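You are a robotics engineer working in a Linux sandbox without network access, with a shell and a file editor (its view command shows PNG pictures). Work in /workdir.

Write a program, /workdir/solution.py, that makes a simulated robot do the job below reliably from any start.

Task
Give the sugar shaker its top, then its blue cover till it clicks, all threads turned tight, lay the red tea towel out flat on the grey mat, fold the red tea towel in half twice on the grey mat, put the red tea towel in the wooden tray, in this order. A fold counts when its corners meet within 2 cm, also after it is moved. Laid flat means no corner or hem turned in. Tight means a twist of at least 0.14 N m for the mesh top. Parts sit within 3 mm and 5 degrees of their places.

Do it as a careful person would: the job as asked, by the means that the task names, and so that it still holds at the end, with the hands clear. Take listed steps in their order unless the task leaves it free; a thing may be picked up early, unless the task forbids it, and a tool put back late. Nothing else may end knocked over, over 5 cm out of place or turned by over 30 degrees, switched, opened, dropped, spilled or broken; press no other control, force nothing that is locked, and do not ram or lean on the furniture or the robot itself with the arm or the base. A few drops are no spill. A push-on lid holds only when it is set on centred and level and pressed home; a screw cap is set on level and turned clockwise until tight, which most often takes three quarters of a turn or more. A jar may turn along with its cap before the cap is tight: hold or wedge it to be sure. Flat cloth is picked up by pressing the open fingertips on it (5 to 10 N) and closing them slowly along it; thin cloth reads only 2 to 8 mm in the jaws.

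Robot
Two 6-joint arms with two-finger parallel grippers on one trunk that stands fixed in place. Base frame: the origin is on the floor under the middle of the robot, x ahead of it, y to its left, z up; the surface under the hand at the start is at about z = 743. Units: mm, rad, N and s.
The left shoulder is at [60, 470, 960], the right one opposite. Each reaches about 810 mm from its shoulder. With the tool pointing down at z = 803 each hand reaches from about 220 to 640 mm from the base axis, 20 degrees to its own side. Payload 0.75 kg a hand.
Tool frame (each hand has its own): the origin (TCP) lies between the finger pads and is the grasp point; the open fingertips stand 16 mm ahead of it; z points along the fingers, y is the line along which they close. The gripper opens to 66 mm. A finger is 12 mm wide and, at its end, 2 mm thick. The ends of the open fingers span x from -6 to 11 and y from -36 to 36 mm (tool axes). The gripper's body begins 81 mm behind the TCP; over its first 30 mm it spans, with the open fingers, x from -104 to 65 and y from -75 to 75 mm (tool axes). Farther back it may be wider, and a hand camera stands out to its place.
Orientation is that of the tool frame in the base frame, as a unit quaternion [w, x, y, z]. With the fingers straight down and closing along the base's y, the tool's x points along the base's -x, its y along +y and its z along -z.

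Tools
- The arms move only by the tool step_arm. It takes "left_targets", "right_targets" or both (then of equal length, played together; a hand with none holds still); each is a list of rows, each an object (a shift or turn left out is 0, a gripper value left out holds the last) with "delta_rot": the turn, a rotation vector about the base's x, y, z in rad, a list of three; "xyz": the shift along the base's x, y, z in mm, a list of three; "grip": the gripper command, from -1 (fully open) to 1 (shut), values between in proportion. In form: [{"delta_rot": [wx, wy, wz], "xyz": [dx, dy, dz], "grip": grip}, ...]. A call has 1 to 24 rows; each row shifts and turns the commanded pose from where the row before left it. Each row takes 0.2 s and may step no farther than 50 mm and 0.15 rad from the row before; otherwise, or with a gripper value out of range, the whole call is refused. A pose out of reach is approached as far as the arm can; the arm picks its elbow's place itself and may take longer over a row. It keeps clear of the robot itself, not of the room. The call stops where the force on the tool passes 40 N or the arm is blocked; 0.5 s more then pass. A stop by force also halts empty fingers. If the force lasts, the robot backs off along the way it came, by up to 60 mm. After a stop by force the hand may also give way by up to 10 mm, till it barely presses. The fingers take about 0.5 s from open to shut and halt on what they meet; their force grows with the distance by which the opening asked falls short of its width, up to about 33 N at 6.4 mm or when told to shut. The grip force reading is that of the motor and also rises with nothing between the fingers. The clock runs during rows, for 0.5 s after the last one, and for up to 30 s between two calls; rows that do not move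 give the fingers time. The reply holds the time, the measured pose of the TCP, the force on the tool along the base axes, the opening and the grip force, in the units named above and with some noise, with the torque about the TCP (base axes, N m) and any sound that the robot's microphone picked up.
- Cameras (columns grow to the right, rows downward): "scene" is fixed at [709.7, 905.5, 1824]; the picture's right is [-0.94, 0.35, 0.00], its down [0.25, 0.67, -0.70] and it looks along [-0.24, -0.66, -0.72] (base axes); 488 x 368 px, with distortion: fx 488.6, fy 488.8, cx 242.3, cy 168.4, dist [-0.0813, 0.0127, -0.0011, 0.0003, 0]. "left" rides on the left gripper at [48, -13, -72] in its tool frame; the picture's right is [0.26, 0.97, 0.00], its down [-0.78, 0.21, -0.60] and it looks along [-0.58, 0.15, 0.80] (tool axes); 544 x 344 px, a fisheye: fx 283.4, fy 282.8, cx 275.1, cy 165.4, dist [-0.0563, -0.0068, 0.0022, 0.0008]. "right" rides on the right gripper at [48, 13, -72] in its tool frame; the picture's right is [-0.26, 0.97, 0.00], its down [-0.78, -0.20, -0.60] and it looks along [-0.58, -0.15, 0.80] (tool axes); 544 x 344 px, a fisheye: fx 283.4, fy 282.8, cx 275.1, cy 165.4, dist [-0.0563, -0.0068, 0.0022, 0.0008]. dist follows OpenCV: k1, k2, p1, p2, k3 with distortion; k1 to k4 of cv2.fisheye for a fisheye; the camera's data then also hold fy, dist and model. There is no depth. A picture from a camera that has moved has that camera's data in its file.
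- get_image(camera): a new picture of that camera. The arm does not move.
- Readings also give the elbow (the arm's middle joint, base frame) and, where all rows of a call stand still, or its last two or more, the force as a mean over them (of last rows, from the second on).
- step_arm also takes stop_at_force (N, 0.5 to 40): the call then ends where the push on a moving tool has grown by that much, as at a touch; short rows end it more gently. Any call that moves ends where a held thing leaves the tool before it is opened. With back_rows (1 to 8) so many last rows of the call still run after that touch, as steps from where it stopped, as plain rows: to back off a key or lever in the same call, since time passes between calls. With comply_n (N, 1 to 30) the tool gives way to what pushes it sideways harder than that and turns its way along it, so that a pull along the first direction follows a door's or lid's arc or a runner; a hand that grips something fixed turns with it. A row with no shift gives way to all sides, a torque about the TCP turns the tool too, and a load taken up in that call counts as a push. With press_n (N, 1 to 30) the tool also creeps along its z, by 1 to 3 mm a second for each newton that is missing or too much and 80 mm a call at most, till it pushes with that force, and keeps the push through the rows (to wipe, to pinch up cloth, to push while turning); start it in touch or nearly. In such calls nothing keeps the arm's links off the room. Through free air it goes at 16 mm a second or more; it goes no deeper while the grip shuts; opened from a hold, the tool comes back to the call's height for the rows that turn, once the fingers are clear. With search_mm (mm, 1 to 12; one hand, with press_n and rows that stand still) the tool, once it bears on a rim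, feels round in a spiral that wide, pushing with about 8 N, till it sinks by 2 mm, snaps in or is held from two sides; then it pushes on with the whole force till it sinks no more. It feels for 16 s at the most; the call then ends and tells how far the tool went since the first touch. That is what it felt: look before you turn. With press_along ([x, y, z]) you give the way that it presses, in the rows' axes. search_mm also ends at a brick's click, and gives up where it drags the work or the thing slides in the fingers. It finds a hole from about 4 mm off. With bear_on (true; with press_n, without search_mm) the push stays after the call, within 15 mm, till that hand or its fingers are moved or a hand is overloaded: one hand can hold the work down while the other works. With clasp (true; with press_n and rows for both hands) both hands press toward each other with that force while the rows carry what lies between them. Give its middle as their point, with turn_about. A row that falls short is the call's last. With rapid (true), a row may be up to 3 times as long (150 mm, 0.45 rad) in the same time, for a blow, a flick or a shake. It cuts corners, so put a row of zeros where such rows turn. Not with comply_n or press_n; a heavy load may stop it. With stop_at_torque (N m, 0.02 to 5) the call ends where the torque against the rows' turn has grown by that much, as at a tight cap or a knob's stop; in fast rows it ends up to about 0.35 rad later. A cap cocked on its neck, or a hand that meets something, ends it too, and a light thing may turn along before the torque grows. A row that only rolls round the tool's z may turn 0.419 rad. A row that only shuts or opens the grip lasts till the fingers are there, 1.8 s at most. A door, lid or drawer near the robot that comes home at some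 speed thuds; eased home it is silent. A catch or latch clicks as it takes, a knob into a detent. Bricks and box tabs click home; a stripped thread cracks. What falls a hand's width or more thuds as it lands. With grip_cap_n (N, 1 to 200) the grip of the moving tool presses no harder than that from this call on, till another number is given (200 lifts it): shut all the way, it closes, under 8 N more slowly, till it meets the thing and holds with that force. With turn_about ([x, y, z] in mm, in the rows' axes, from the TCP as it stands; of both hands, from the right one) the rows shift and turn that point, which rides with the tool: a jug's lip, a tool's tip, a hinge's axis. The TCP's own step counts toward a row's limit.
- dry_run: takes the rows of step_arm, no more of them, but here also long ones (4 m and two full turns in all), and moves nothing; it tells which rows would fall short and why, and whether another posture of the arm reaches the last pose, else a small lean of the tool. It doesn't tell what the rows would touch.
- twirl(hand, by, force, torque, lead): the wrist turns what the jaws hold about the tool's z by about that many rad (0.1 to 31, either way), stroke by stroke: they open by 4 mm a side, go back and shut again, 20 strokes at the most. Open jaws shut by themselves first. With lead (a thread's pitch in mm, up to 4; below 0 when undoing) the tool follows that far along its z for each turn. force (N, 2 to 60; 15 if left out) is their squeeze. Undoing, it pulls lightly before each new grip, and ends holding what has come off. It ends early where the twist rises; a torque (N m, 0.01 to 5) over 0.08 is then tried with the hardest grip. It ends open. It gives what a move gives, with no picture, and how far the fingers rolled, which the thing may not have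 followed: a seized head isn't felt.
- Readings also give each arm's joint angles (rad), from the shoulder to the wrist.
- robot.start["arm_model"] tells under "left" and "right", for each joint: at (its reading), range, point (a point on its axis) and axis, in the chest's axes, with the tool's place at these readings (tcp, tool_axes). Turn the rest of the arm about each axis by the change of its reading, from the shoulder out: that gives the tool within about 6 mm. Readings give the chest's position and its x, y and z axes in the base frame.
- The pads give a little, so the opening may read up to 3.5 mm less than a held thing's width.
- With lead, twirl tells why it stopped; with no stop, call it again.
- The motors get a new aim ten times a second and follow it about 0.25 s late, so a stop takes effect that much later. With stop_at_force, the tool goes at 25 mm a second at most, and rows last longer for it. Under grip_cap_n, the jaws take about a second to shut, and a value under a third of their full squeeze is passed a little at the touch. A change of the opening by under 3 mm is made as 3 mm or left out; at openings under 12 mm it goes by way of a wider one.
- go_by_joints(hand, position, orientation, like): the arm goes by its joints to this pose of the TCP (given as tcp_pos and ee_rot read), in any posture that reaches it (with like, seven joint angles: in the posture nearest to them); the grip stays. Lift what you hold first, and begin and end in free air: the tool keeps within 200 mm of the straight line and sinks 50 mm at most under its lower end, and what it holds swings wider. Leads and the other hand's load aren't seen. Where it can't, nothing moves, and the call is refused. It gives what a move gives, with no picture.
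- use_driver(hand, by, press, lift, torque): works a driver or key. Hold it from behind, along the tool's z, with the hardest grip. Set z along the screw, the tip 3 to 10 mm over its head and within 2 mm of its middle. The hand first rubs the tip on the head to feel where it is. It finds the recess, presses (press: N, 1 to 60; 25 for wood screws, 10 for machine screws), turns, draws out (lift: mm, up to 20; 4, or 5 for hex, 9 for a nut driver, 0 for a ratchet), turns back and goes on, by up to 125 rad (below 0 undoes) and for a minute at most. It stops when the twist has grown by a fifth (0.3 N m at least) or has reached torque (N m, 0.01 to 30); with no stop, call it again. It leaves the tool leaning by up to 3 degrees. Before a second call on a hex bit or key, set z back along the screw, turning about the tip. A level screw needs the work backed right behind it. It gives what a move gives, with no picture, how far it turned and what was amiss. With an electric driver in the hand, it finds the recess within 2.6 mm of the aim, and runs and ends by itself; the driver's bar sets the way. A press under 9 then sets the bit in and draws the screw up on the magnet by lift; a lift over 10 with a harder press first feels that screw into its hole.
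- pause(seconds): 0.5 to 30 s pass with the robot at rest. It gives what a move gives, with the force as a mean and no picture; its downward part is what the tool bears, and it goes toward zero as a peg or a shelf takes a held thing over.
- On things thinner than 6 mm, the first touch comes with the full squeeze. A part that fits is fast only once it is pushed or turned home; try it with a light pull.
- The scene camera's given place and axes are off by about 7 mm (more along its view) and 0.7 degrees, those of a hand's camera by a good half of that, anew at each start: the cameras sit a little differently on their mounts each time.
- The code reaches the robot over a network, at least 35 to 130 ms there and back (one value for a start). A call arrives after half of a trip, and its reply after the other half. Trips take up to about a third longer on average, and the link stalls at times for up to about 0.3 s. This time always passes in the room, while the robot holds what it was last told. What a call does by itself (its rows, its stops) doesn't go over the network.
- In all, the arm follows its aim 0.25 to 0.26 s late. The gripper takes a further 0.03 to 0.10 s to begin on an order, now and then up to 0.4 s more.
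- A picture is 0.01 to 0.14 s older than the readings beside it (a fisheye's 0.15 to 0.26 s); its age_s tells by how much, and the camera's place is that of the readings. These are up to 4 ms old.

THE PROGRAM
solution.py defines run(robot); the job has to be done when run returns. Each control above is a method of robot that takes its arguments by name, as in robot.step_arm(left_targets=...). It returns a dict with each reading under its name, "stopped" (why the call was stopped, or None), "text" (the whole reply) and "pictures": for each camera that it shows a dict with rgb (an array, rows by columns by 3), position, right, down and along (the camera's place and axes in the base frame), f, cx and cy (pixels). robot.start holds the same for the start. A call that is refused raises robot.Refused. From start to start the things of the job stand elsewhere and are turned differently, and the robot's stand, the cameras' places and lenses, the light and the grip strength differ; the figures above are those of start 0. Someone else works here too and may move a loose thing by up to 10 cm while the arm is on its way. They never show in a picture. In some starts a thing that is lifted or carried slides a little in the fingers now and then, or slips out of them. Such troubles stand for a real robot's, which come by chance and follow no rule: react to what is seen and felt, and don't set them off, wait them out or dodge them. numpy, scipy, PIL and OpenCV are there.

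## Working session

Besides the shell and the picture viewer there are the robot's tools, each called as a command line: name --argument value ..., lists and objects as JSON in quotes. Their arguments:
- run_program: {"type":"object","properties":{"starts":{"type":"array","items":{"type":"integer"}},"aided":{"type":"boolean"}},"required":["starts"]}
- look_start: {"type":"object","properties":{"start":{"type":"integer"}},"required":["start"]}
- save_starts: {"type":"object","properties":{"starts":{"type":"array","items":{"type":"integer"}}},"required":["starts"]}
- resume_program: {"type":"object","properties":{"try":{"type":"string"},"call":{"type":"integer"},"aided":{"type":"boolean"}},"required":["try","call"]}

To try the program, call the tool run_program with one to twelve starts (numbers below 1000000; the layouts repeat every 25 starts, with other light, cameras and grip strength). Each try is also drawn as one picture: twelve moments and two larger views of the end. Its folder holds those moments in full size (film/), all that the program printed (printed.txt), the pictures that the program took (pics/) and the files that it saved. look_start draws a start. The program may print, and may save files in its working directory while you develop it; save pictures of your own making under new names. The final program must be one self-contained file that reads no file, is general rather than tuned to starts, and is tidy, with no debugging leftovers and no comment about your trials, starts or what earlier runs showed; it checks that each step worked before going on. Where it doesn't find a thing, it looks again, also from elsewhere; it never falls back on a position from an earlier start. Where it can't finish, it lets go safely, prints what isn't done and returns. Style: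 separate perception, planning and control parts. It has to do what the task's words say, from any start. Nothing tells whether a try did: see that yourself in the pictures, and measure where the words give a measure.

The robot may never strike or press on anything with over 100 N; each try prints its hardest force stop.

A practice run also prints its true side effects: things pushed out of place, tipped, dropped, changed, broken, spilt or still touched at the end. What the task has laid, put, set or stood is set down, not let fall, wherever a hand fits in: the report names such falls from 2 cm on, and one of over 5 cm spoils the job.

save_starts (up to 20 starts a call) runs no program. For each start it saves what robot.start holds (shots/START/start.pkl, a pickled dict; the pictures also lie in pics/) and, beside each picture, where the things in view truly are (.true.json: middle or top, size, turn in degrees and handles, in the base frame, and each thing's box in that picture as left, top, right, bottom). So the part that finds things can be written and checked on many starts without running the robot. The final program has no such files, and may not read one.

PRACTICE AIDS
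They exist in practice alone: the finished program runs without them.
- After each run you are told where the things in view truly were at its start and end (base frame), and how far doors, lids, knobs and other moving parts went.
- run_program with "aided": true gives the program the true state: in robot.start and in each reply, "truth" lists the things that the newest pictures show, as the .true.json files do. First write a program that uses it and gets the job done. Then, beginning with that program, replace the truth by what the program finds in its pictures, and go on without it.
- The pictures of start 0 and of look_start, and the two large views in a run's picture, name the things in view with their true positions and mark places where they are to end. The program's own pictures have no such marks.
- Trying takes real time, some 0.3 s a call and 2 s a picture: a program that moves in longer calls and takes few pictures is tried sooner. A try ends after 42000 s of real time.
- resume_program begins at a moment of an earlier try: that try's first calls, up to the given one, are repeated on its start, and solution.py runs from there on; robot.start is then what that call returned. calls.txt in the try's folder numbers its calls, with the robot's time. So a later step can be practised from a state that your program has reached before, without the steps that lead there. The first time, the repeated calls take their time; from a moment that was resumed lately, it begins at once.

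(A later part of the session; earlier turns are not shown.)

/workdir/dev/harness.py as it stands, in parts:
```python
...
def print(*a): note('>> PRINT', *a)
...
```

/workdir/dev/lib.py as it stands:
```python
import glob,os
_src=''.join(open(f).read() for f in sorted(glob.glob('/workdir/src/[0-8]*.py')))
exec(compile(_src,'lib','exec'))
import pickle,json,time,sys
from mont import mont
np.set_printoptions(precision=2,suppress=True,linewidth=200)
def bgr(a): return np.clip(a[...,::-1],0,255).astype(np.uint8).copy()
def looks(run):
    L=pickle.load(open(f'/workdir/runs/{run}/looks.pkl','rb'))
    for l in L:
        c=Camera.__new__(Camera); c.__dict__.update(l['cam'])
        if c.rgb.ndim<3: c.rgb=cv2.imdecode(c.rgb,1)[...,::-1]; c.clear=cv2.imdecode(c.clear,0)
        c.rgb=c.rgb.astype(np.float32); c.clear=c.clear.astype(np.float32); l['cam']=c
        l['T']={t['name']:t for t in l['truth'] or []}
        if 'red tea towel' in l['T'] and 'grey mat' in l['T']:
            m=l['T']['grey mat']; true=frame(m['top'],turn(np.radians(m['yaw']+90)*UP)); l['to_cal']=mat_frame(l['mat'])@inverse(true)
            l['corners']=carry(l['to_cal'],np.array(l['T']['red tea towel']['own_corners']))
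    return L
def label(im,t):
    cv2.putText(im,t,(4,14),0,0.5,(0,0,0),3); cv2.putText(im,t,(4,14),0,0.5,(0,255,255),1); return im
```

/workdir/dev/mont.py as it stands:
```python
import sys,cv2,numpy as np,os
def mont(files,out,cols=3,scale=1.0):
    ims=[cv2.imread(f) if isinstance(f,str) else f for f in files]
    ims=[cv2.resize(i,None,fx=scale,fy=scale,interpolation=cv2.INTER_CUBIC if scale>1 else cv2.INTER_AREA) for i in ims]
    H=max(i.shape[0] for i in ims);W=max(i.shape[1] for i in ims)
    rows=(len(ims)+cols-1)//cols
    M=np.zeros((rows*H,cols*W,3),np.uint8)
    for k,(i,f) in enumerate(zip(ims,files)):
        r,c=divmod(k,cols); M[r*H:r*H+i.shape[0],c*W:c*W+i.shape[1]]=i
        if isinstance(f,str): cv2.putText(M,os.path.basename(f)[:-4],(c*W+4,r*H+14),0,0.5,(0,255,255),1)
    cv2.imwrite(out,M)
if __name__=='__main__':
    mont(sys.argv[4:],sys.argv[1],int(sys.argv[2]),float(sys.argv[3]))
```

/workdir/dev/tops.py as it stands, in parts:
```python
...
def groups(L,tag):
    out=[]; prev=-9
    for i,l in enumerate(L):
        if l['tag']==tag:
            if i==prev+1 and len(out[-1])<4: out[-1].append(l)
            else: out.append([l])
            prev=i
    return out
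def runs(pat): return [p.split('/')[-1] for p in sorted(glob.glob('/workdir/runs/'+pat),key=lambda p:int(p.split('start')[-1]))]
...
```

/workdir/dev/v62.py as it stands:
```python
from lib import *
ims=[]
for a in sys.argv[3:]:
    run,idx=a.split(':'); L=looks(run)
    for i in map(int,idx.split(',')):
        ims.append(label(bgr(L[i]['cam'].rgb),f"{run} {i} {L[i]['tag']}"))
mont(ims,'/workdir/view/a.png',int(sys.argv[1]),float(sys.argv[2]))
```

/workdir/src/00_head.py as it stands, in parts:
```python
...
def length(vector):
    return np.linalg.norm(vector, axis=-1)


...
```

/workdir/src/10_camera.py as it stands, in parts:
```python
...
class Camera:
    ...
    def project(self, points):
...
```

```bash
cd /workdir && diff <(sed -n 1,2400p runs/086_start245/solution.py) <(cat src/*.py) | head -120; grep -n 'PRINT' runs/086_start245/log.txt; grep 'look' runs/086_start245/log.txt | tail -4 | cut -c1-60
```

```text
2305,2376c2305,2309
< # ---------------------------------------------------------------- development harness
< import pickle, time, traceback, os, sys
< np.set_printoptions(precision=1, suppress=True, linewidth=200)
< LOOKS = []
< LOGF = open('log.txt', 'w')
< STATE = {'truth': None, 'calls': 0, 't': 0.0}
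< def print(*a): note('>> PRINT', *a)
< def note(*a):
<     LOGF.write(' '.join(map(str, (f"[{STATE['calls']} {STATE['t']:.0f}s]", *a))) + '\n'); LOGF.flush()
< def thing(name):
<     return [t for t in STATE['truth'] if t['name'] == name][0]
< def brief():
<     out = []
<     for t in STATE['truth'] or []:
<         if t['name'] == 'red tea towel':
<             out.append(f"towel own {np.array(t['own_corners']).astype(int).tolist()} top {t['top_z']} open {t['lies_open']}")
<         elif t['name'] in ('shaker can', 'mesh top', 'blue cover'):
<             out.append(f"{t['name'].split()[1]} {np.array(t['centre']).astype(int).tolist()} y{t['yaw']:.0f} t{t['tilt']}")
<     return ' | '.join(out)
< class Spy:
<     def __init__(self, robot):
<         self._r = robot; self.start = robot.start; self.Refused = robot.Refused
<         STATE['truth'] = robot.start.get('truth')
<     def __getattr__(self, name):
<         f = getattr(self._r, name)
<         def call(**kw):
<             t0 = time.time()
<             r = f(**kw)
<             STATE['calls'] += 1; STATE['t'] = r.get('time_s', STATE['t'])
<             if r.get('truth'):
<                 old = {t['name']: t for t in STATE['truth'] or []}; old.update({t['name']: t for t in r['truth']}); STATE['truth'] = list(old.values())
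<             if name != 'get_image':
<                 extra = [l for l in r['text'].split('\n') if not l.startswith(('time_s', 'left_', 'right_', 'chest', 'left joints', 'right joints'))]
<                 opts = {k: v for k, v in kw.items() if not k.endswith('targets')}
<                 hands = [h for h in HANDS if h + '_targets' in kw or kw.get('hand') == h or name == 'pause']
<                 note('   .', name, opts or '', [len(kw[k]) for k in kw if k.endswith('targets')], f'{time.time()-t0:.1f}s', *[f"{h[0]} p{r[h+'_tcp_pos']} F{r[h+'_wrist_force']} M{r[h+'_moment']} w{r[h+'_grip_width']} g{r[h+'_grasp_force']}" for h in hands if h+'_tcp_pos' in r], *extra, r['stopped'] and 'STOP:' + r['stopped'] or '')
<             return r
<         return call
< def caller():
<     f = sys._getframe(2)
<     while f.f_code.co_name.startswith('<') or f.f_code.co_name in ('look_down', 'look_twice', 'g'): f = f.f_back
<     return f.f_code.co_name
< _look = Rig.look
< def _logged_look(self, name, **kw):
<     c = _look(self, name, **kw)
<     d = copy.copy(c).__dict__.copy(); d['rgb'] = cv2.imencode('.jpg', c.rgb.astype(np.uint8)[..., ::-1], [1, 96, cv2.IMWRITE_JPEG_SAMPLING_FACTOR, cv2.IMWRITE_JPEG_SAMPLING_FACTOR_444])[1]; d['clear'] = cv2.imencode('.png', (c.clear > 0.5).astype(np.uint8))[1]
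<     LOOKS.append(dict(name=name, cam=d, truth=STATE['truth'], call=STATE['calls'], tag=STATE.get('tag') or caller(), mat=self.calibration.mat.copy(),
<                       poses={h: a.pose for h, a in self.arms.items()}, opening={h: a.opening for h, a in self.arms.items()}))
<     note('look', len(LOOKS) - 1, name, LOOKS[-1]['tag'], brief())
<     return c
< Rig.look = _logged_look
< def snap(rig, tag, *names):
<     STATE['tag'] = tag
<     out = [rig.look(n) for n in names]
<     STATE['tag'] = ''
<     return out
< def save_cal(rig):
<     c = rig.calibration
<     pickle.dump(dict(start={k: v for k, v in rig.robot.start.items() if k != 'pictures'} | {'pictures': {k: dict(v) for k, v in rig.robot.start['pictures'].items()}},
<                      offsets=c.offsets, mounts=c.mounts, mat=c.mat), open('cal.pkl', 'wb'))
<     note('cal', c.mat, c.offsets['left'] * 1000, c.offsets['right'] * 1000, c.mounts['left'][:3], c.mounts['right'][:3])
< def resumed(robot, folder):
<     d = pickle.load(open(f'/workdir/runs/{folder}/cal.pkl', 'rb'))
<     robot.start = d['start']; rig = Rig(robot); c = rig.calibration
<     c.offsets, c.mounts, c.mat = d['offsets'], d['mounts'], d['mat']
<     r = rig.pause()
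<     for a in rig.arms.values():
<         a.force = np.array(r[a.hand + '_wrist_force'])
<         _, axes, points = a.chain.links(a.joints)
<         a.lead = np.clip(-np.array([0.008, 0.0125, 0.009, 0, 0.02, 0]) * np.r_[np.cross(axes[:3], points[4] - points[:3]) @ a.force / 1000, axes[3:] @ a.moment], -0.025, 0.025)
<     save_cal(rig)
<     return rig
---
> 
> # ======================================================================================
> # The job
> # ======================================================================================
> 
2377a2311,2315
>     rig = Rig(robot)
>     steps = [("get ready", lambda: persist(rig, lambda count: calibrate(rig), 2)),
>              ("give the sugar shaker its top and its cover", lambda: assemble_shaker(rig)),
>              ("lay out and fold the red tea towel and put it in the tray",
>               lambda: persist(rig, lambda count: fold_and_store(rig), 16, put_towel_down))]
2379,2400c2317,2324
<         experiment(Spy(robot))
<     except BaseException as e:
<         note(traceback.format_exc()); sys.stdout.write('EXC ' + repr(e)[:200] + '\n')
<     finally:
<         pickle.dump(LOOKS, open('looks.pkl', 'wb'))
< def variant():
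<     import re
<     return int(re.search(r'start(\d+)', os.getcwd()).group(1))
< RIG = []
< def to_cal(points):
<     m = thing('grey mat'); true = frame(m['top'], turn(np.radians(m['yaw'] + 90) * UP))
<     return carry(mat_frame(RIG[-1].calibration.mat) @ inverse(true), points)
< _init = Rig.__init__
< def _kept(self, robot): _init(self, robot); RIG.append(self)
< Rig.__init__ = _kept
< def corners():
<     return to_cal(np.array(thing('red tea towel')['own_corners'], float))
< def cs(): return corners().astype(int).tolist()
< def hook(name, after=None):
<     f = globals()[name]
<     def g(*a, **k):
<         try:
---
>         while steps:
>             steps[0][1]()
>             del steps[0]
>         retire(rig, HANDS)
>     except Failure as failure:
>         print("Stopped:", failure)
>     for name, _ in steps:
>         print("Not done:", name)
343:[333 485s] >> PRINT Setback: the folded towel's corners do not meet
459:[439 664s] >> PRINT Setback: the towel did not open
549:[523 791s] >> PRINT Setback: the hanging towel's lowest corner was missed
886:[827 1305s] >> PRINT Setback: the folded towel bulges as over a corner that is turned in
1003:[934 1474s] >> PRINT Setback: the towel did not open
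[1244 1992s] look 282 left survey can [708, -288, 781] y-81 
[1245 1992s] look 283 right survey can [708, -288, 781] y-81
[1247 1994s] look 284 left survey can [708, -288, 781] y-81 
[1248 1994s] look 285 right survey can [708, -288, 781] y-81
```

```bash
cd /workdir/dev && grep 'look .* left survey' ../runs/086_start245/log.txt | tail -32 | awk '{printf "%s:%s ", $1,$4}'; python3 v62.py 3 1 086_start245:229,237,245,263,275,284
```

```text
[753:168 [756:170 [781:173 [784:175 [930:207 [933:209 [1025:232 [1028:234 [1045:236 [1048:238 [1058:240 [1061:242 [1078:244 [1081:246 [1091:248 [1094:250 [1111:252 [1114:254 [1133:257 [1136:259 [1153:261 [1156:263 [1166:265 [1169:267 [1186:269 [1189:271 [1199:273 [1202:275 [1219:277 [1222:279 [1244:282 [1247:284 
```

View /workdir/view/a.png

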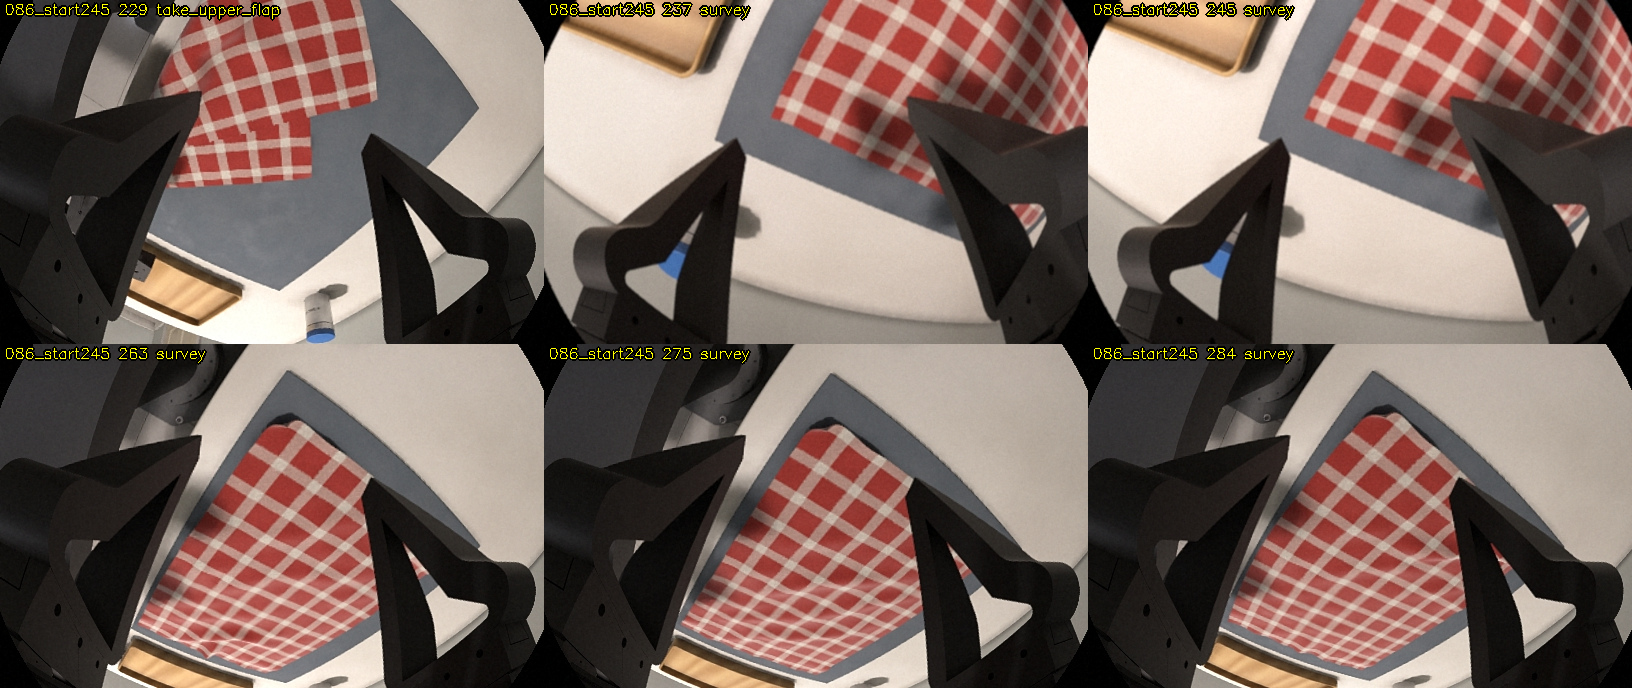

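```bash
cd /workdir/dev && cat > kinkstat.py <<'EOF'
import re,glob,sys,numpy as np
n=0
for f in sorted(glob.glob('/workdir/runs/*/log.txt')):
    if int(f.split('/')[3][:3])<int(sys.argv[1]): continue
    seq=[];hi=0
    for l in open(f):
        if '>>' not in l: continue
        m=re.search(r'SURVEY miss.*TRUE (\[\[.*?\]\])',l)
        if m:
            c=np.array(eval(m.group(1))); k=''.join(str(i) for i in range(4) if c[i,2]>=753); seq.append('['+k+']'); hi+=bool(k)
        elif 'stretch_diag' in l: seq.append('s')
        elif 'draw_over' in l: seq.append('d')
        elif 'lay_by_hem' in l: seq.append('L'+l.split()[-1])
        elif 'FLAT' in l: seq.append('F')
        elif 'Setback' in l: seq.append(' X ')
    n+=bool(seq)
    if hi>=2: print(f.split('/')[3],''.join(seq))
print(n)
EOF
python3 kinkstat.py 71
```

```text
076_start203  X L1[3]s[3]F[3] X  X L1[]s[]F[] X L1 X 
076_start204 L1[]L1[]s[]L-1[]L-1[] X []L1 X L1[13]F[13] X L1[3]s[3]L1[3]s[3]F[3] X 
076_start208  X L1[]F[] X L1[1]s[13]s[1]F[1]
076_start210 L1[]F[] X  X  X L1[0]F[0]
076_start211  X  X L1[]s[]s[]s[]L-1[]s[]F[] X L1[]s[]F[] X L1[]s[]L1[]s[]L-1[]s[]L1[]s[3] X [3]L1[0]
084_start214 L1[2]F[2] X L1[2]
084_start215 L1[0]F[0] X L1[]s[]F[]
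084_start224 L1[2]d[]s[]F[] X L1[1]d[1]s[1]
085_start225 L1[]d[]s[]d[3]s[3]d[3]L-1[]F[]
085_start226 L1[]s[3]F[3] X L1[2]d[]s[]F[]
086_start239  X Lfingers X L1[3]d[3]s[3]F[3]
086_start243  X L1[]d[]s[]F[] X L1[2]d[]s[]F[] X L1[01]d[1]s[1]d[1]F[1] X L1[1]d[1]s[1]F[1]
086_start245 L1[]F[] X L1 X  X L1[]d[]s[]d[]s[]d[]L1[]F[] X L1 X L1[3]d[3]s[3]d[3]s[3]d[3]L1[3]d[3]s[3]d[3]s[3]d[3]L1[3]
100_start256 L1[3]d[3]s[3]d[3]s[3]d[3]L1[3]d[3]s[3]d[3]s[3]d[3]L1[3]d[3]s[3]d[3]s
100_start288 L1[3]d[3]F[3] X L1[0] X [0] X 
108_start265 L1[]s[]F[] X L1[2] X [2]L1 X 
108_start268 L1[]F[] X L1[2]s[2]d[2]s[]F[] X 
108_start269 L1[]d[]s[]F[] X L1[0]s[0]F[0]
108_start313  X L1 X L1[3]F[3][] X 
114_start283 L1[3]d[3]s[]F[] X L1[]s[]F[] X 
86
```

```bash
cd /workdir/dev && cat lib.py | head -40; cat v62.py; cat ears3.py | head -40
```

```text
import glob,os
_src=''.join(open(f).read() for f in sorted(glob.glob('/workdir/src/[0-8]*.py')))
exec(compile(_src,'lib','exec'))
import pickle,json,time,sys
from mont import mont
np.set_printoptions(precision=2,suppress=True,linewidth=200)
def bgr(a): return np.clip(a[...,::-1],0,255).astype(np.uint8).copy()
def looks(run):
    L=pickle.load(open(f'/workdir/runs/{run}/looks.pkl','rb'))
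    for l in L:
        c=Camera.__new__(Camera); c.__dict__.update(l['cam'])
        if c.rgb.ndim<3: c.rgb=cv2.imdecode(c.rgb,1)[...,::-1]; c.clear=cv2.imdecode(c.clear,0)
        c.rgb=c.rgb.astype(np.float32); c.clear=c.clear.astype(np.float32); l['cam']=c
        l['T']={t['name']:t for t in l['truth'] or []}
        if 'red tea towel' in l['T'] and 'grey mat' in l['T']:
            m=l['T']['grey mat']; true=frame(m['top'],turn(np.radians(m['yaw']+90)*UP)); l['to_cal']=mat_frame(l['mat'])@inverse(true)
            l['corners']=carry(l['to_cal'],np.array(l['T']['red tea towel']['own_corners']))
    return L
def label(im,t):
    cv2.putText(im,t,(4,14),0,0.5,(0,0,0),3); cv2.putText(im,t,(4,14),0,0.5,(0,255,255),1); return im
from lib import *
ims=[]
for a in sys.argv[3:]:
    run,idx=a.split(':'); L=looks(run)
    for i in map(int,idx.split(',')):
        ims.append(label(bgr(L[i]['cam'].rgb),f"{run} {i} {L[i]['tag']}"))
mont(ims,'/workdir/view/a.png',int(sys.argv[1]),float(sys.argv[2]))
from tops import *
def fit_outline(cloth,place):
    def res(p):
        local=(cloth.outline-p[:2])@turn(p[2]*UP)[:2,:2]
        return np.min(TOWEL_SIZE/2-np.abs(local),axis=1)
    p=least_squares(res,[*place[:2,3],heading(place[:3,0])],loss='soft_l1',f_scale=2.0,x_scale=[1,1,0.005]).x
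    return frame([p[0],p[1],MAT_Z],turn(p[2]*UP))
def blunt(cloth,c,lo,hi):
    offsets=cloth.outline-c.tip; ring=(length(offsets)>lo)&(length(offsets)<hi); side=offsets@[-c.inward[1],c.inward[0]]
    hems=[offsets[ring&(s*side>0)].astype(np.float32) for s in (1,-1)]
    lines=np.array([cv2.fitLine(h,cv2.DIST_HUBER,0,0.01,0.01).reshape(2,2) for h in hems]); n=lines[:,0,::-1]*[1,-1]
    m=np.linalg.lstsq(n,np.sum(n*lines[:,1],1),rcond=None)[0]
    return (-m)@c.inward
rows=[]
for run in runs('057_start*')+runs('058_start*'):
    for k,G in enumerate(groups(looks(run),'survey')):
        if len(G)<4 or 'corners' not in G[-1]: continue
        try: cloth=ClothMap([l['cam'] for l in G]); c=cloth.corners()
        except Failure: continue
        place,miss=fit_rectangle(c,TOWEL_SIZE)
        if max(miss.values())>14: continue
        T=G[-1]['corners']; P=fit_outline(cloth,place); out=[]
        for key,corner in c.items():
            t=T[np.argmin(length(T[:,:2]-corner.tip))]; ear=cloth.depth(t[None,:2])[0]>=3
            r=carry(P,[key[0]*140,SIDE[key[1]]*205,0])[:2]
            out.append(f"{'*' if ear else ' '}{corner.bluntness:2.0f}/{blunt(cloth,corner,15,130):3.0f}/{(corner.tip-r)@corner.inward:3.0f}")
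        print(run[2:3],run[-2:],k,f'miss {max(miss.values()):2.0f} dent {cloth.dent(P,TOWEL_SIZE):2.0f} top {G[-1]["T"]["red tea towel"]["top_z"]:.0f}',*out)
```

```bash
cd /workdir/dev && cat tops.py && cat > mkkink.py <<'EOF'
from tops import *
out=[]
for run in sum([runs(p) for p in ('076_start20[348]','076_start210','084_start21[45]','084_start224','085_start22[56]','086_start239','086_start24[35]','100_start256','100_start288','108_start26[89]','108_start313','114_start283')],[]):
    for k,G in enumerate(groups(looks(run),'survey')):
        if len(G)!=4 or 'corners' not in G[-1] or G[-1]['T']['red tea towel']['lies_open']<0.95: continue
        cams=[]
        for l in G:
            c=l['cam']; c.rgb=c.rgb.astype(np.uint8); c.clear=c.clear.astype(np.uint8); cams.append(c)
        out.append((run,k,cams,G[-1]['corners'],G[-1]['call']))
pickle.dump(out,open('kinks.pkl','wb')); print(len(out))
EOF
python3 mkkink.py && cat > v80.py <<'EOF'
from tops import *
ims=[];seen={}
for run,k,cams,T,call in pickle.load(open('kinks.pkl','rb')):
    for i,t in enumerate(T):
        if t[2]<753 or k-seen.get((run,i),-9)<4: continue
        seen[run,i]=k
        cam=min(cams,key=lambda c:length(c.position-t)); p=cam.project(t[None])[0].astype(int)
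        im=cv2.getRectSubPix(bgr(cam.rgb),(80,80),tuple(map(float,p))); im=cv2.resize(im,None,fx=3,fy=3,interpolation=cv2.INTER_CUBIC); cv2.circle(im,(120,120),3,(0,255,0))
        ims.append(label(im,f'{run[:3]}_{run[-3:]} c{call} {i} z{t[2]:.0f}'))
mont(ims,'/workdir/view/a.png',7,1)
EOF
python3 v80.py
```

```text
from lib import *
# tops.py cols mm_per_px run:k,k  (k-th survey)
def top(group,step,area=None,z=745):
    m=group[0]['mat']; g=Grid(area or (m[0]-200,m[0]+180,m[1]-260,m[1]+270),step); best=np.zeros(g.xy.shape[:2]); im=np.zeros(g.xy.shape[:2]+(3,))
    for l in group:
        a,v=g.view(l['cam'],z); w=v/length(np.dstack([g.xy,np.full(best.shape,z)])-l['cam'].position)
        im[w>best]=a[w>best]; best=np.maximum(best,w)
    im=bgr(im*1.15)
    if 'corners' in group[-1]:
        for k,u in enumerate(g.cell(group[-1]['corners'])): cv2.circle(im,tuple(u.round().astype(int)),2,(0,255,0),-1); cv2.putText(im,str(k),tuple(u.round().astype(int)+3),0,0.45,(0,255,0),1)
    return im
def groups(L,tag):
    out=[]; prev=-9
    for i,l in enumerate(L):
        if l['tag']==tag:
            if i==prev+1 and len(out[-1])<4: out[-1].append(l)
            else: out.append([l])
            prev=i
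    return out
def runs(pat): return [p.split('/')[-1] for p in sorted(glob.glob('/workdir/runs/'+pat),key=lambda p:int(p.split('start')[-1]))]
if __name__=='__main__':
  ims=[]
  for a in sys.argv[3:]:
    pat,sel,tag=(a.split(':')+['',''])[:3]
    for run in runs(pat):
        G=groups(looks(run),tag or 'survey')
        for k in (map(int,sel.split(',')) if sel else range(len(G))):
            if -len(G)<=k<len(G): ims.append(label(top(G[k],float(sys.argv[2])),f'{run} {tag} {k}'))
  mont(ims,'/workdir/view/a.png',int(sys.argv[1]),1.0)
94
```

View /workdir/view/a.png

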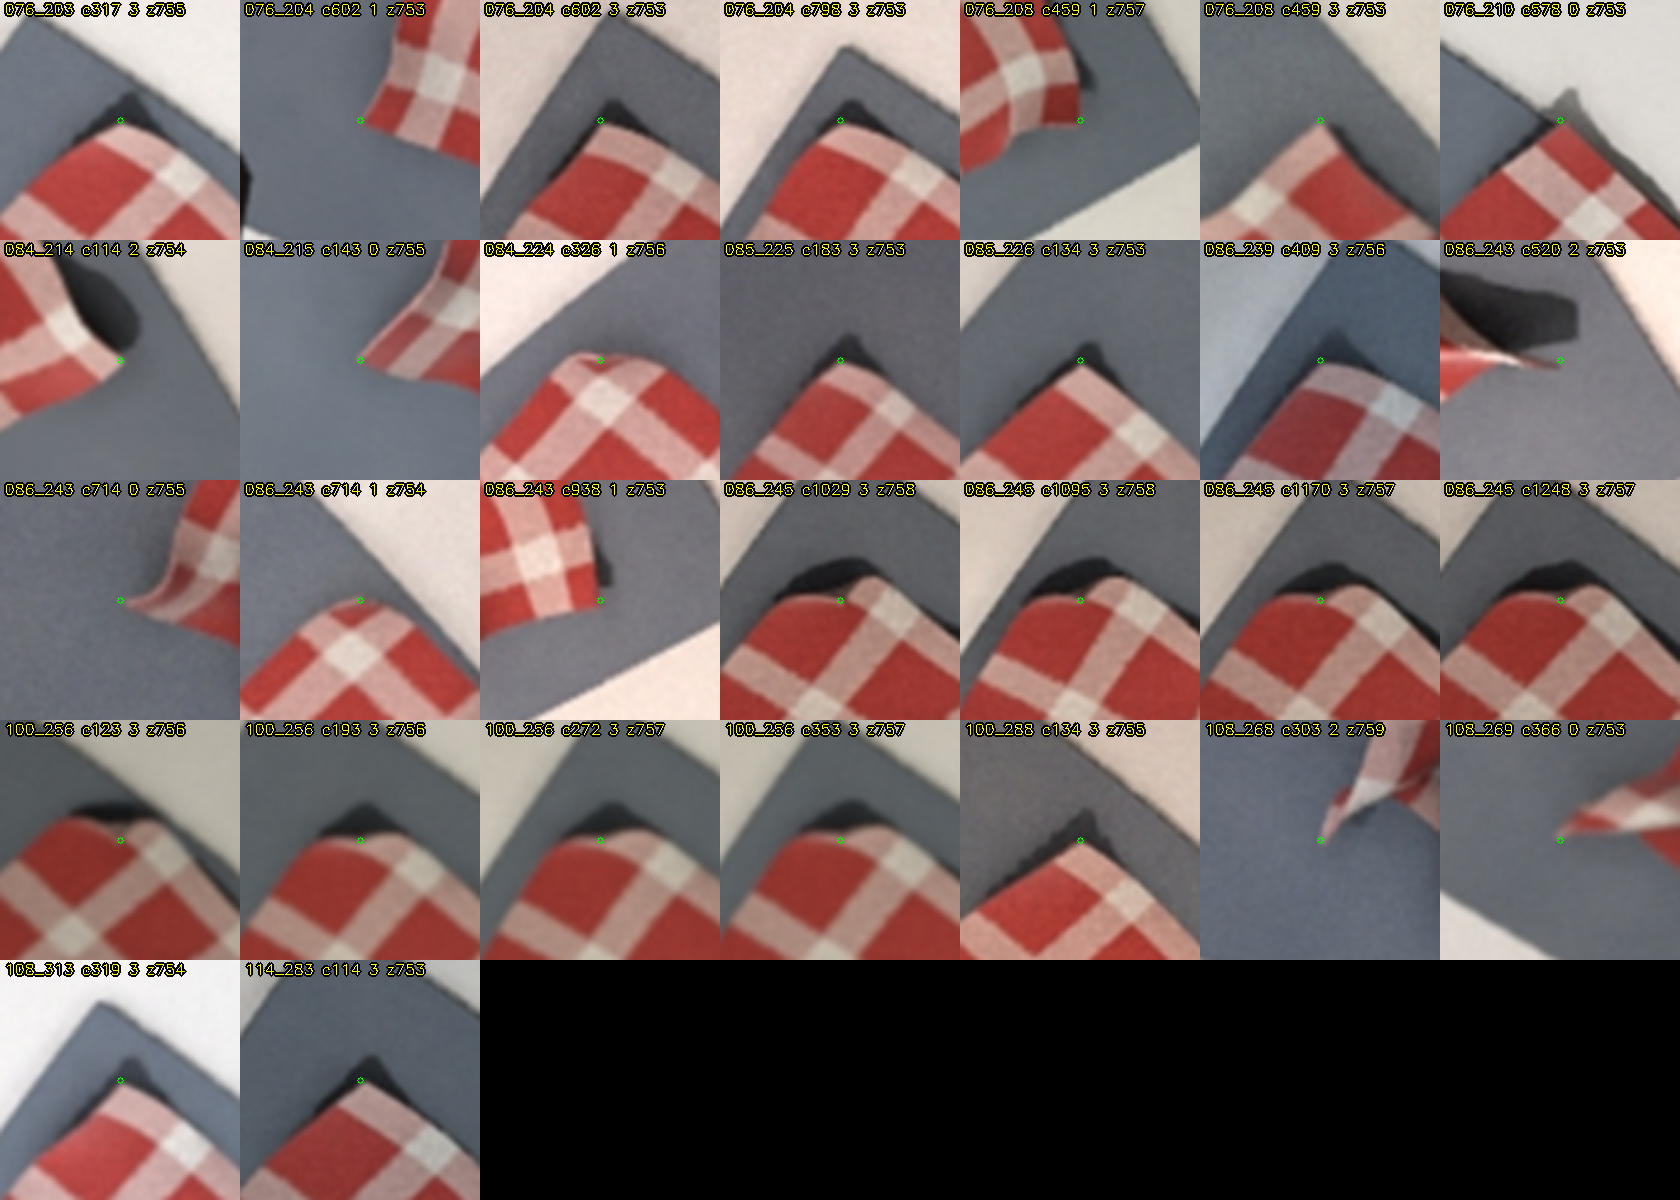

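```bash
cd /workdir/dev && python3 foldstat.py 084 085 086
```

```text
0123 084_214 R[-7,-2] L[-2,-2] | [8,-6] [10,-9] [0,3] s15.7 g20 X rs do not meet
0123 084_216 R[-8,-5] L[-1,-6] | [4,9] [5,5] [1,6] s10.6 g4 X t is turned in
0123 084_217 R[-3,1] L[-2,0] | [3,3] [1,4] [3,0] s6.2 g6 | [-5,1] [-7,2] [0,0] s8.3 g4 DONE
0123 084_219 R[-4,1] L[-4,1] | [3,-3] [4,-16] [3,-1] s16.6 g14 X t is turned in
0123 084_220 R[-3,4] L[-2,4] | [2,-2] [-1,-2] [1,-3] s7.5 g6 | [5,-5] [0,-5] [3,-1] s11.4 g6 DONE
0123 084_221 R[-3,-2] L[-2,0] | [7,1] [3,2] [2,0] s8.7 g5 | [5,-3] [-2,-2] [0,0] s7.7 g8 DONE
0123 084_223 R[-3,-1] L[-4,-2] | [10,4] [8,3] [4,1] s11.9 g3 | [2,3] [0,4] [-1,0] s6.2 g2 DONE
0123 084_224 R[-3,-3] L[-1,3] | [5,0] [2,-2] [1,-3] s13.9 g8 | [0,-1] [1,-2] [1,-2] s12.0 g4 X ithin the tray
0123 085_225 R[-4,-2] L[-6,-1] | [8,-3] [2,-5] [5,1] s9.9 g11 | [7,-3] [0,-7] [0,1] s9.7 g8 DONE
0123 085_226 R[-4,-3] L[-1,-4] | [-3,4] [-6,-7] [1,4] s13.7 g5 X t is turned in
0123 085_228 R[-3,0] L[-2,-1] | [1,-1] [-1,-15] [2,0] s15.3 g8 X t is turned in
0123 085_228 R[-3,-1] L[-4,0] | [6,1] [3,-3] [3,0] s9.3 g4
0123 085_229 R[-4,2] L[-3,3] | [7,-4] [6,-6] [2,-3] s11.4 g13 | [3,0] [1,1] [3,-1] s10.4 g4 DONE
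0123 085_232 R[-5,-3] L[0,0] | [-7,-47] [-11,-64] [-1,2] s67.0 g7 X t is turned in
0123 085_234 R[-2,-4] L[-2,-4] | [10,0] [8,-6] [1,4] s12.4 g4 | [9,-3] [2,-2] [-3,0] s13.0 g10 DONE
0123 086_239 R[-4,4] L[-4,2] | [5,-4] [5,-8] [3,-1] s10.2 g10 | [5,-5] [2,-2] [1,0] s12.2 g6 DONE
0123 086_240 R[-1,0] L[-4,3] | [7,3] [-5,7] [3,-3] s14.5 g5 | [-3,-2] [-6,-5] [2,0] s9.4 g10 DONE
0123 086_242 R[-2,-5] L[1,-3] | [-2,8] [-7,8] [-2,2] s16.2 g10 | [-3,-8] [-6,-11] [-1,-3] s17.3 g10 DONE
0123 086_243 R[-1,2] L[-3,0] | [6,-2] [0,-30] [3,0] s30.3 g6 X t is turned in
0123 086_243 R[-2,2] L[-3,1] | [5,-5] [3,-36] [3,-2] s36.9 g19 X rs do not meet
0123 086_245 R[-8,-3] L[-3,-1] | [6,-7] [5,-35] [2,1] s36.2 g17 X rs do not meet
0123 086_245 R[-3,-1] L[-20,-20] | [19,23] [14,2] [21,18] s30.4 g4 X t is turned in
0123 086_250 R[-4,1] L[0,0] | [0,1] [-5,-27] [1,-1] s28.5 g4 X t is turned in
0123 086_250 R[-2,2] L[-3,2] | [6,-6] [-5,-32] [3,-2] s33.1 g16 X rs do not meet
1032 084_215 R[-1,2] L[-3,1] | [5,-13] [-1,1] [3,-2] s15.5 g15 X t is turned in
1032 084_218 R[-2,-1] L[-1,-1] | [5,-1] [-3,8] [2,2] s13.0 g17 X rs do not meet
1032 084_222 R[-2,-3] L[4,15] | [3,-6] [-1,6] [0,-2] s12.8 g15 | [4,-1] [-6,-4] [2,-1] s10.9 g9 DONE
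1032 085_227 R[-3,0] L[-2,-1] | [6,2] [-8,13] [4,1] s17.9 g20 X rs do not meet
1032 085_230 R[-10,3] L[-2,1] | [8,-5] [-1,7] [2,-1] s15.3 g19 X rs do not meet
1032 085_231 R[-4,4] L[-3,-1] | [1,-4] [-6,6] [4,1] s13.0 g15 | [9,-8] [-2,-13] [0,0] s14.1 g12 DONE
1032 085_233 R[-3,1] L[-3,1] | [5,-3] [-4,8] [3,0] s14.4 g19 X rs do not meet
1032 085_235 R[-3,1] L[-2,2] | [4,3] [-1,5] [2,-1] s6.8 g10 | [-4,0] [-5,-3] [1,-1] s6.3 g2 DONE
1032 085_263 R[-2,-1] L[12,17] | [4,0] [-3,5] [-13,-16] s24.6 g12 | [5,-7] [3,-11] [15,-16] s22.0 g8 DONE
1032 086_236 R[-3,-1] L[-4,0] | [0,5] [-14,16] [4,1] s22.8 g22 X rs do not meet
1032 086_236 R[-5,-3] L[-3,-3] | [2,-13] [0,8] [3,2] s23.8 g18 X rs do not meet
1032 086_243 R[-1,-3] L[-2,-2] | [-4,-2] [-14,13] [3,3] s20.9 g23 X rs do not meet
1032 086_244 R[-2,-2] L[-3,-3] | [8,-1] [0,5] [3,3] s10.4 g14 | [7,-2] [2,-7] [-1,1] s10.1 g7 DONE
1032 086_246 R[-6,2] L[-3,-1] | [2,1] [-4,7] [4,1] s10.0 g12 | [0,-4] [-6,-6] [0,2] s10.0 g11 DONE
1032 086_247 R[-4,-3] L[-2,0] | [2,2] [-4,7] [2,2] s9.8 g12 | [0,-3] [-5,-5] [-1,0] s8.5 g11 DONE
2301 084_219 R[-4,-1] L[-1,1]
2301 086_250 R[-6,-2] L[-5,-1] | [7,-3] [8,-12] [3,2] s14.9 g8 X t is turned in
2301 086_250 R[-2,0] L[-4,2] | [2,6] [-3,4] [3,-3] s9.9 g5 | [7,-11] [-6,-14] [2,-1] s15.3 g14 DONE
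3210 084_215 R[-6,0] L[-3,-1] | [5,-4] [0,4] [2,2] s9.6 g10
3210 084_218 R[-2,2] L[-1,4] | [3,7] [-15,17] [2,-5] s27.8 g23 X rs do not meet
3210 085_226 R[-6,-4] L[-2,-3] | [6,1] [4,4] [2,3] s7.3 g10 | [1,4] [0,3] [-2,2] s5.7 g4 DONE
3210 085_227 R[-5,-1] L[-1,-2] | [5,6] [2,10] [1,3] s10.6 g10 | [-7,3] [-9,2] [-3,1] s9.7 g3 DONE
3210 085_230 R[-5,1] L[-1,2] | [6,5] [0,11] [1,-2] s13.2 g10 | [-4,2] [-10,-1] [1,0] s11.2 g8 DONE
3210 085_233 R[-6,-1] L[-1,0] | [0,7] [-8,15] [1,1] s17.0 g15 | [-6,-5] [-12,-8] [-1,1] s14.7 g17 X rs do not meet
3210 086_236 R[-4,0] L[-1,1] | [4,3] [-6,13] [2,-1] s15.3 g15 | [-5,-2] [-12,-9] [0,1] s15.7 g16 X rs do not meet
3210 086_236 R[-2,-1] L[0,0] | [-1,-20] [-29,-46] [0,1] s55.4 g18 X rs do not meet
3210 086_243 R[-4,-2] L[3,0] | [-1,1] [-7,7] [1,3] s11.1 g3 | [5,-18] [-1,-20] [0,-4] s20.0 g15 DONE
```

```bash
cd /workdir && for r in 084 085 086 108 114; do grep -h "out of reach, approached" runs/${r}_*/log.txt | grep -o "(row [0-9]*: [^)]*)" | sed 's/(row [0-9]*: //' | sed 's/short by \([0-9]*\).*/\1/' | awk -F';' '{k=$1; v=$2+0; b=(v<10?"<10":(v<30?"<30":">30")); c[k" "b]++} END{for(k in c) print "'$r'",c[k],k}'; done; grep -h "STOP:" runs/08[456]_*/log.txt | sed 's/.*STOP://' | sed 's/[0-9.]\+/N/g' | sort | uniq -c | sort -rn | head
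```

```text
084 45 joint 6 at its end (1 is at the shoulder) <10
084 1 the arm is stretched <10
084 3 joint 2, 3, 6 at its end (1 is at the shoulder) <10
085 48 joint 6 at its end (1 is at the shoulder) <10
085 2 the arm is stretched <10
085 5 joint 2, 6 at its end (1 is at the shoulder) <10
085 1 joint 2, 3, 6 at its end (1 is at the shoulder) <10
086 64 joint 6 at its end (1 is at the shoulder) <10
086 1 the arm is stretched <10
086 2 joint 2, 6 at its end (1 is at the shoulder) <10
086 2 joint 2, 3, 6 at its end (1 is at the shoulder) <10
086 1 joint 2 at its end (1 is at the shoulder) <10
086 3 the arm can't take that pose from this posture <10
108 13 joint 6 at its end (1 is at the shoulder) <10
108 1 the arm is stretched <10
108 1 joint 2, 6 at its end (1 is at the shoulder) <10
108 1 joint 2, 3, 6 at its end (1 is at the shoulder) <10
108 3 the arm can't take that pose from this posture <10
114 15 joint 6 at its end (1 is at the shoulder) <10
114 1 the arm would meet the other arm <10
114 2 the arm is stretched <10
114 5 the arm would meet the robot's body <10
114 3 joint 2, 6 at its end (1 is at the shoulder) <10
114 6 joint 2, 3, 6 at its end (1 is at the shoulder) <10
114 1 joint 2 at its end (1 is at the shoulder) <10
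114 2 the arm can't take that pose from this posture <10
114 2 the arm can't take that pose from this posture <30
     14 stopped in row N (left hand): the held thing left the tool; the commanded pose is now the measured one
     10 stopped in row N (right hand): the torque grew by the amount asked; the commanded pose is now the measured one
      8 stopped in row N (right hand): the held thing left the tool; the commanded pose is now the measured one
      2 stopped in row N (right hand): the arm was blocked; the commanded pose is now the measured one
      2 stopped in row N (left hand): the force on the tool passed its limit at N N (the readings are from after the stop); the commanded pose is now the measured one
```

```bash
cd /workdir && grep -E '>>|look' runs/086_start241/log.txt | sed 's/| towel.*//' | cut -c1-200 | sed -n 14,50p
```

```text
[61 87s] look 10 right find_part can [323, 2, 784] y-78 t0 | top [639, -351, 750] y-95 t0 | cover [575, 277, 746] y-89 t0 
[64 92s] look 11 right grip_part can [323, 2, 784] y-78 t0 | top [639, -351, 750] y-95 t0 | cover [575, 277, 746] y-89 t0 
[67 95s] look 12 right close_on_part can [323, 2, 784] y-78 t0 | top [639, -351, 750] y-95 t0 | cover [575, 277, 746] y-89 t0 
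[71 101s] look 13 right seat_in_hand can [323, 2, 784] y-78 t0 | top [371, -149, 793] y-61 t0 | cover [575, 277, 746] y-89 t0 
[75 108s] >> < move_part 
[79 113s] look 14 right grip_part can [323, 2, 784] y-78 t0 | top [373, -146, 753] y-61 t0 | cover [575, 277, 746] y-89 t0 
[85 120s] look 15 right close_on_part can [323, 2, 784] y-78 t0 | top [373, -146, 753] y-61 t0 | cover [575, 277, 746] y-89 t0 
[87 123s] >> < screw_on_top FAILED the mesh top slipped out of the fingers
[87 123s] >> PRINT Setback: the mesh top slipped out of the fingers
[92 130s] look 16 right find_part can [323, 2, 784] y-78 t0 | top [373, -146, 754] y-61 t0 | cover [575, 277, 746] y-89 t0 
[94 132s] look 17 right find_part can [323, 2, 784] y-78 t0 | top [373, -146, 754] y-61 t0 | cover [575, 277, 746] y-89 t0 
[96 137s] look 18 right find_part can [323, 2, 784] y-78 t0 | top [373, -146, 754] y-61 t0 | cover [575, 277, 746] y-89 t0 
[98 139s] look 19 right find_part can [323, 2, 784] y-78 t0 | top [373, -146, 754] y-61 t0 | cover [575, 277, 746] y-89 t0 
[101 143s] look 20 right grip_part can [323, 2, 784] y-78 t0 | top [373, -146, 754] y-61 t0 | cover [575, 277, 746] y-89 t0 
[107 150s] look 21 right close_on_part can [323, 2, 784] y-78 t0 | top [373, -146, 754] y-61 t0 | cover [575, 277, 746] y-89 t0 
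[111 155s] look 22 right seat_in_hand can [323, 2, 784] y-78 t0 | top [372, -144, 788] y141 t179 | cover [575, 277, 746] y-89 t0 
[115 160s] >> < move_part 
[119 165s] look 23 right grip_part can [323, 2, 784] y-78 t0 | top [377, -149, 758] y141 t179 | cover [575, 277, 746] y-89 t0 
[123 169s] look 24 right close_on_part can [323, 2, 784] y-78 t0 | top [377, -149, 758] y141 t179 | cover [575, 277, 746] y-89 t0 
[129 176s] look 25 right set_on can [323, 2, 784] y-78 t0 | top [357, -56, 870] y157 t180 | cover [575, 277, 746] y-89 t0 
[131 179s] look 26 right set_on can [323, 2, 784] y-78 t0 | top [273, 48, 873] y157 t180 | cover [575, 277, 746] y-89 t0 
[133 181s] look 27 right seat_in_hand can [323, 2, 784] y-78 t0 | top [322, 0, 859] y157 t180 | cover [575, 277, 746] y-89 t0 
[147 209s] >> < screw_on_top FAILED the mesh top did not screw tight
[147 209s] >> PRINT Setback: the mesh top did not screw tight
[157 228s] look 28 right find_part can [325, 1, 784] y-79 t0 | top [373, -150, 753] y-172 t180 | cover [575, 277, 746] y-89 t0 
[159 230s] look 29 right find_part can [325, 1, 784] y-79 t0 | top [373, -150, 753] y-172 t180 | cover [575, 277, 746] y-89 t0 
[161 235s] look 30 right find_part can [325, 1, 784] y-79 t0 | top [373, -150, 753] y-172 t180 | cover [575, 277, 746] y-89 t0 
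[163 237s] look 31 right find_part can [325, 1, 784] y-79 t0 | top [373, -150, 753] y-172 t180 | cover [575, 277, 746] y-89 t0 
[167 244s] look 32 right grip_part can [325, 1, 784] y-79 t0 | top [373, -150, 753] y-172 t180 | cover [575, 277, 746] y-89 t0 
[170 247s] look 33 right close_on_part can [325, 1, 784] y-79 t0 | top [373, -150, 753] y-172 t180 | cover [575, 277, 746] y-89 t0 
[175 253s] look 34 right set_on can [325, 1, 784] y-79 t0 | top [360, -59, 871] y-156 t179 | cover [575, 277, 746] y-89 t0 
[177 255s] look 35 right set_on can [325, 1, 784] y-79 t0 | top [277, 49, 872] y-156 t179 | cover [575, 277, 746] y-89 t0 
[179 257s] look 36 right seat_in_hand can [325, 1, 784] y-79 t0 | top [325, -1, 860] y-157 t179 | cover [575, 277, 746] y-89 t0 
[192 284s] >> < screw_on_top FAILED the mesh top did not screw tight
[192 284s] >> PRINT Setback: the mesh top did not screw tight
[202 303s] look 37 right find_part can [326, 1, 784] y-81 t0 | top [373, -150, 753] y-124 t180 | cover [575, 277, 746] y-89 t0 
[204 305s] look 38 right find_part can [326, 1, 784] y-81 t0 | top [373, -150, 753] y-124 t180 | cover [575, 277, 746] y-89 t0 
```

```bash
cd /workdir && echo shaker runs: $(grep -l 'screw_on_top' runs/*/log.txt | wc -l); grep -E 'Setback.*(mesh top|blue cover|shaker can)' runs/*/log.txt runs/*/printed.txt | grep -v 086_start241 | sed 's/runs\///; s/\/log.txt//; s/>> PRINT Setback: //' | cut -c1-120 | awk -F: '{a[$1]=a[$1]" | "$2 $3} END{for(k in a) print k, a[k]}' | sort | cut -c1-330; grep -E '^\[8[5-9] ' runs/086_start241/log.txt | cut -c1-330
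```

```text
shaker runs: 57
033_start13  | [43 52s] the shaker can is not in the fingers | [62 80s] the shaker can is not where it was | [75 102s] the shaker can is not where it was | [83 112s] the shaker can is not where it was
034_start13  | [32 39s] the shaker can is out of reach | [36 45s] the shaker can is out of reach | [40 50s] the shaker can is out of reach | [44 55s] the shaker can is out of reach
034_start3  | [60 76s] the mesh top is not where it was
034_start4  | [89 136s] the shaker can was not found | [115 174s] the shaker can is not where it was | [266 393s] the blue cover slid in the fingers
034_start6  | [194 260s] the blue cover is not where it was
034_start7  | [60 78s] the mesh top is not where it was
060_start101  | [38 49s] the shaker can is not where it was
060_start103  | [201 272s] the blue cover slipped out of the fingers | [277 412s] the blue cover was not found | [351 551s] the blue cover was not found | [425 690s] the blue cover was not found
060_start113  | [98 137s] the mesh top did not screw tight
060_start114  | [212 276s] the blue cover slipped out of the fingers | [278 393s] the blue cover was not found | [342 509s] the blue cover was not found | [406 626s] the blue cover was not found
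065_start103  | [38 51s] the shaker can is not where it was
065_start114  | [43 56s] the shaker can is not where it was | [59 79s] the shaker can slipped out of the fingers
065_start163  | [54 74s] the mesh top is not where it was | [90 121s] the mesh top is not where it was
065_start167  | [34 48s] the shaker can is not where it was
065_start168  | [34 46s] the shaker can is not where it was | [238 348s] the blue cover slipped out of the fingers
065_start171  | [101 144s] the mesh top did not screw tight
070_start1002/printed.txt  | Setback the fingers did not get round the blue cover | Setback the blue cover slipped out of the fingers | Setback the blue cover was not found | Setback the blue cover was not found | Setback the blue cover was not found
070_start1006/printed.txt  | Setback the mesh top slipped out of the fingers
070_start1013/printed.txt  | Setback the mesh top slid in the fingers | Setback the mesh top did not screw tight | Setback the mesh top did not screw tight | Setback the mesh top is not where it was
076_start202  | [60 86s] the mesh top is not where it was
076_start203  | [38 53s] the shaker can is not where it was
076_start207  | [54 79s] the mesh top is not where it was
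076_start208  | [64 93s] the mesh top is not where it was
076_start211  | [38 50s] the shaker can is not where it was
076_start213  | [35 47s] the shaker can is not where it was
086_start237  | [88 123s] the mesh top slipped out of the fingers | [120 187s] the mesh top is not where it was | [132 210s] the mesh top is not where it was | [144 233s] the mesh top is not where it was | [156 256s] the mesh top is not where it was | [168 279s] the mesh top is not where it was | [170 282s] the mesh top is not w
086_start239  | [38 54s] the fingers did not get round the shaker can
086_start240  | [191 256s] the blue cover slipped out of the fingers
086_start243  | [189 258s] the blue cover slipped out of the fingers
086_start244  | [189 259s] the blue cover slipped out of the fingers
086_start246  | [113 159s] the mesh top did not screw tight
086_start247  | [34 47s] the shaker can is not where it was
[85 120s] look 15 right close_on_part can [323, 2, 784] y-78 t0 | top [373, -146, 753] y-61 t0 | cover [575, 277, 746] y-89 t0 | towel own [[390, 315, 742], [424, 227, 741], [496, 242, 770], [512, 443, 741]] top 804.0 open 0.26
[86 121s]    . step_arm  [2] 1.1s r p[372.6, -145.6, 759.6] F[1.6, 2.2, 8.4] M[-0.41, 0.04, -0.02] w55.0 g25.2 
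[87 123s]    . step_arm  [4] 1.9s r p[375.2, -144.9, 871.4] F[-1.9, -1.3, -0.4] M[0.12, -0.07, -0.02] w0.0 g19.5 heard: thud stopped in row 4 (right hand): the held thing left the tool; the commanded pose is now the measured one STOP:stopped in row 4 (right hand): the held thing left the tool; the commanded pose is now the measu
[87 123s] >> < screw_on_top FAILED the mesh top slipped out of the fingers
[87 123s] >> PRINT Setback: the mesh top slipped out of the fingers
[88 124s]    . step_arm  [1] 0.6s r p[375.2, -144.9, 871.4] F[-0.5, -0.5, 0.3] M[0.07, -0.11, -0.01] w65.5 g0.0 
[89 126s]    . step_arm  [3] 0.7s r p[378.2, -142.9, 934.8] F[-0.3, 0.8, -4.2] M[0.15, -0.11, -0.01] w65.5 g0.0 
```

```bash
cd /workdir/dev && python3 v62.py 4 0.75 086_start241:14,15,16,19,20,21,22,27
```

```text
(no output)
```

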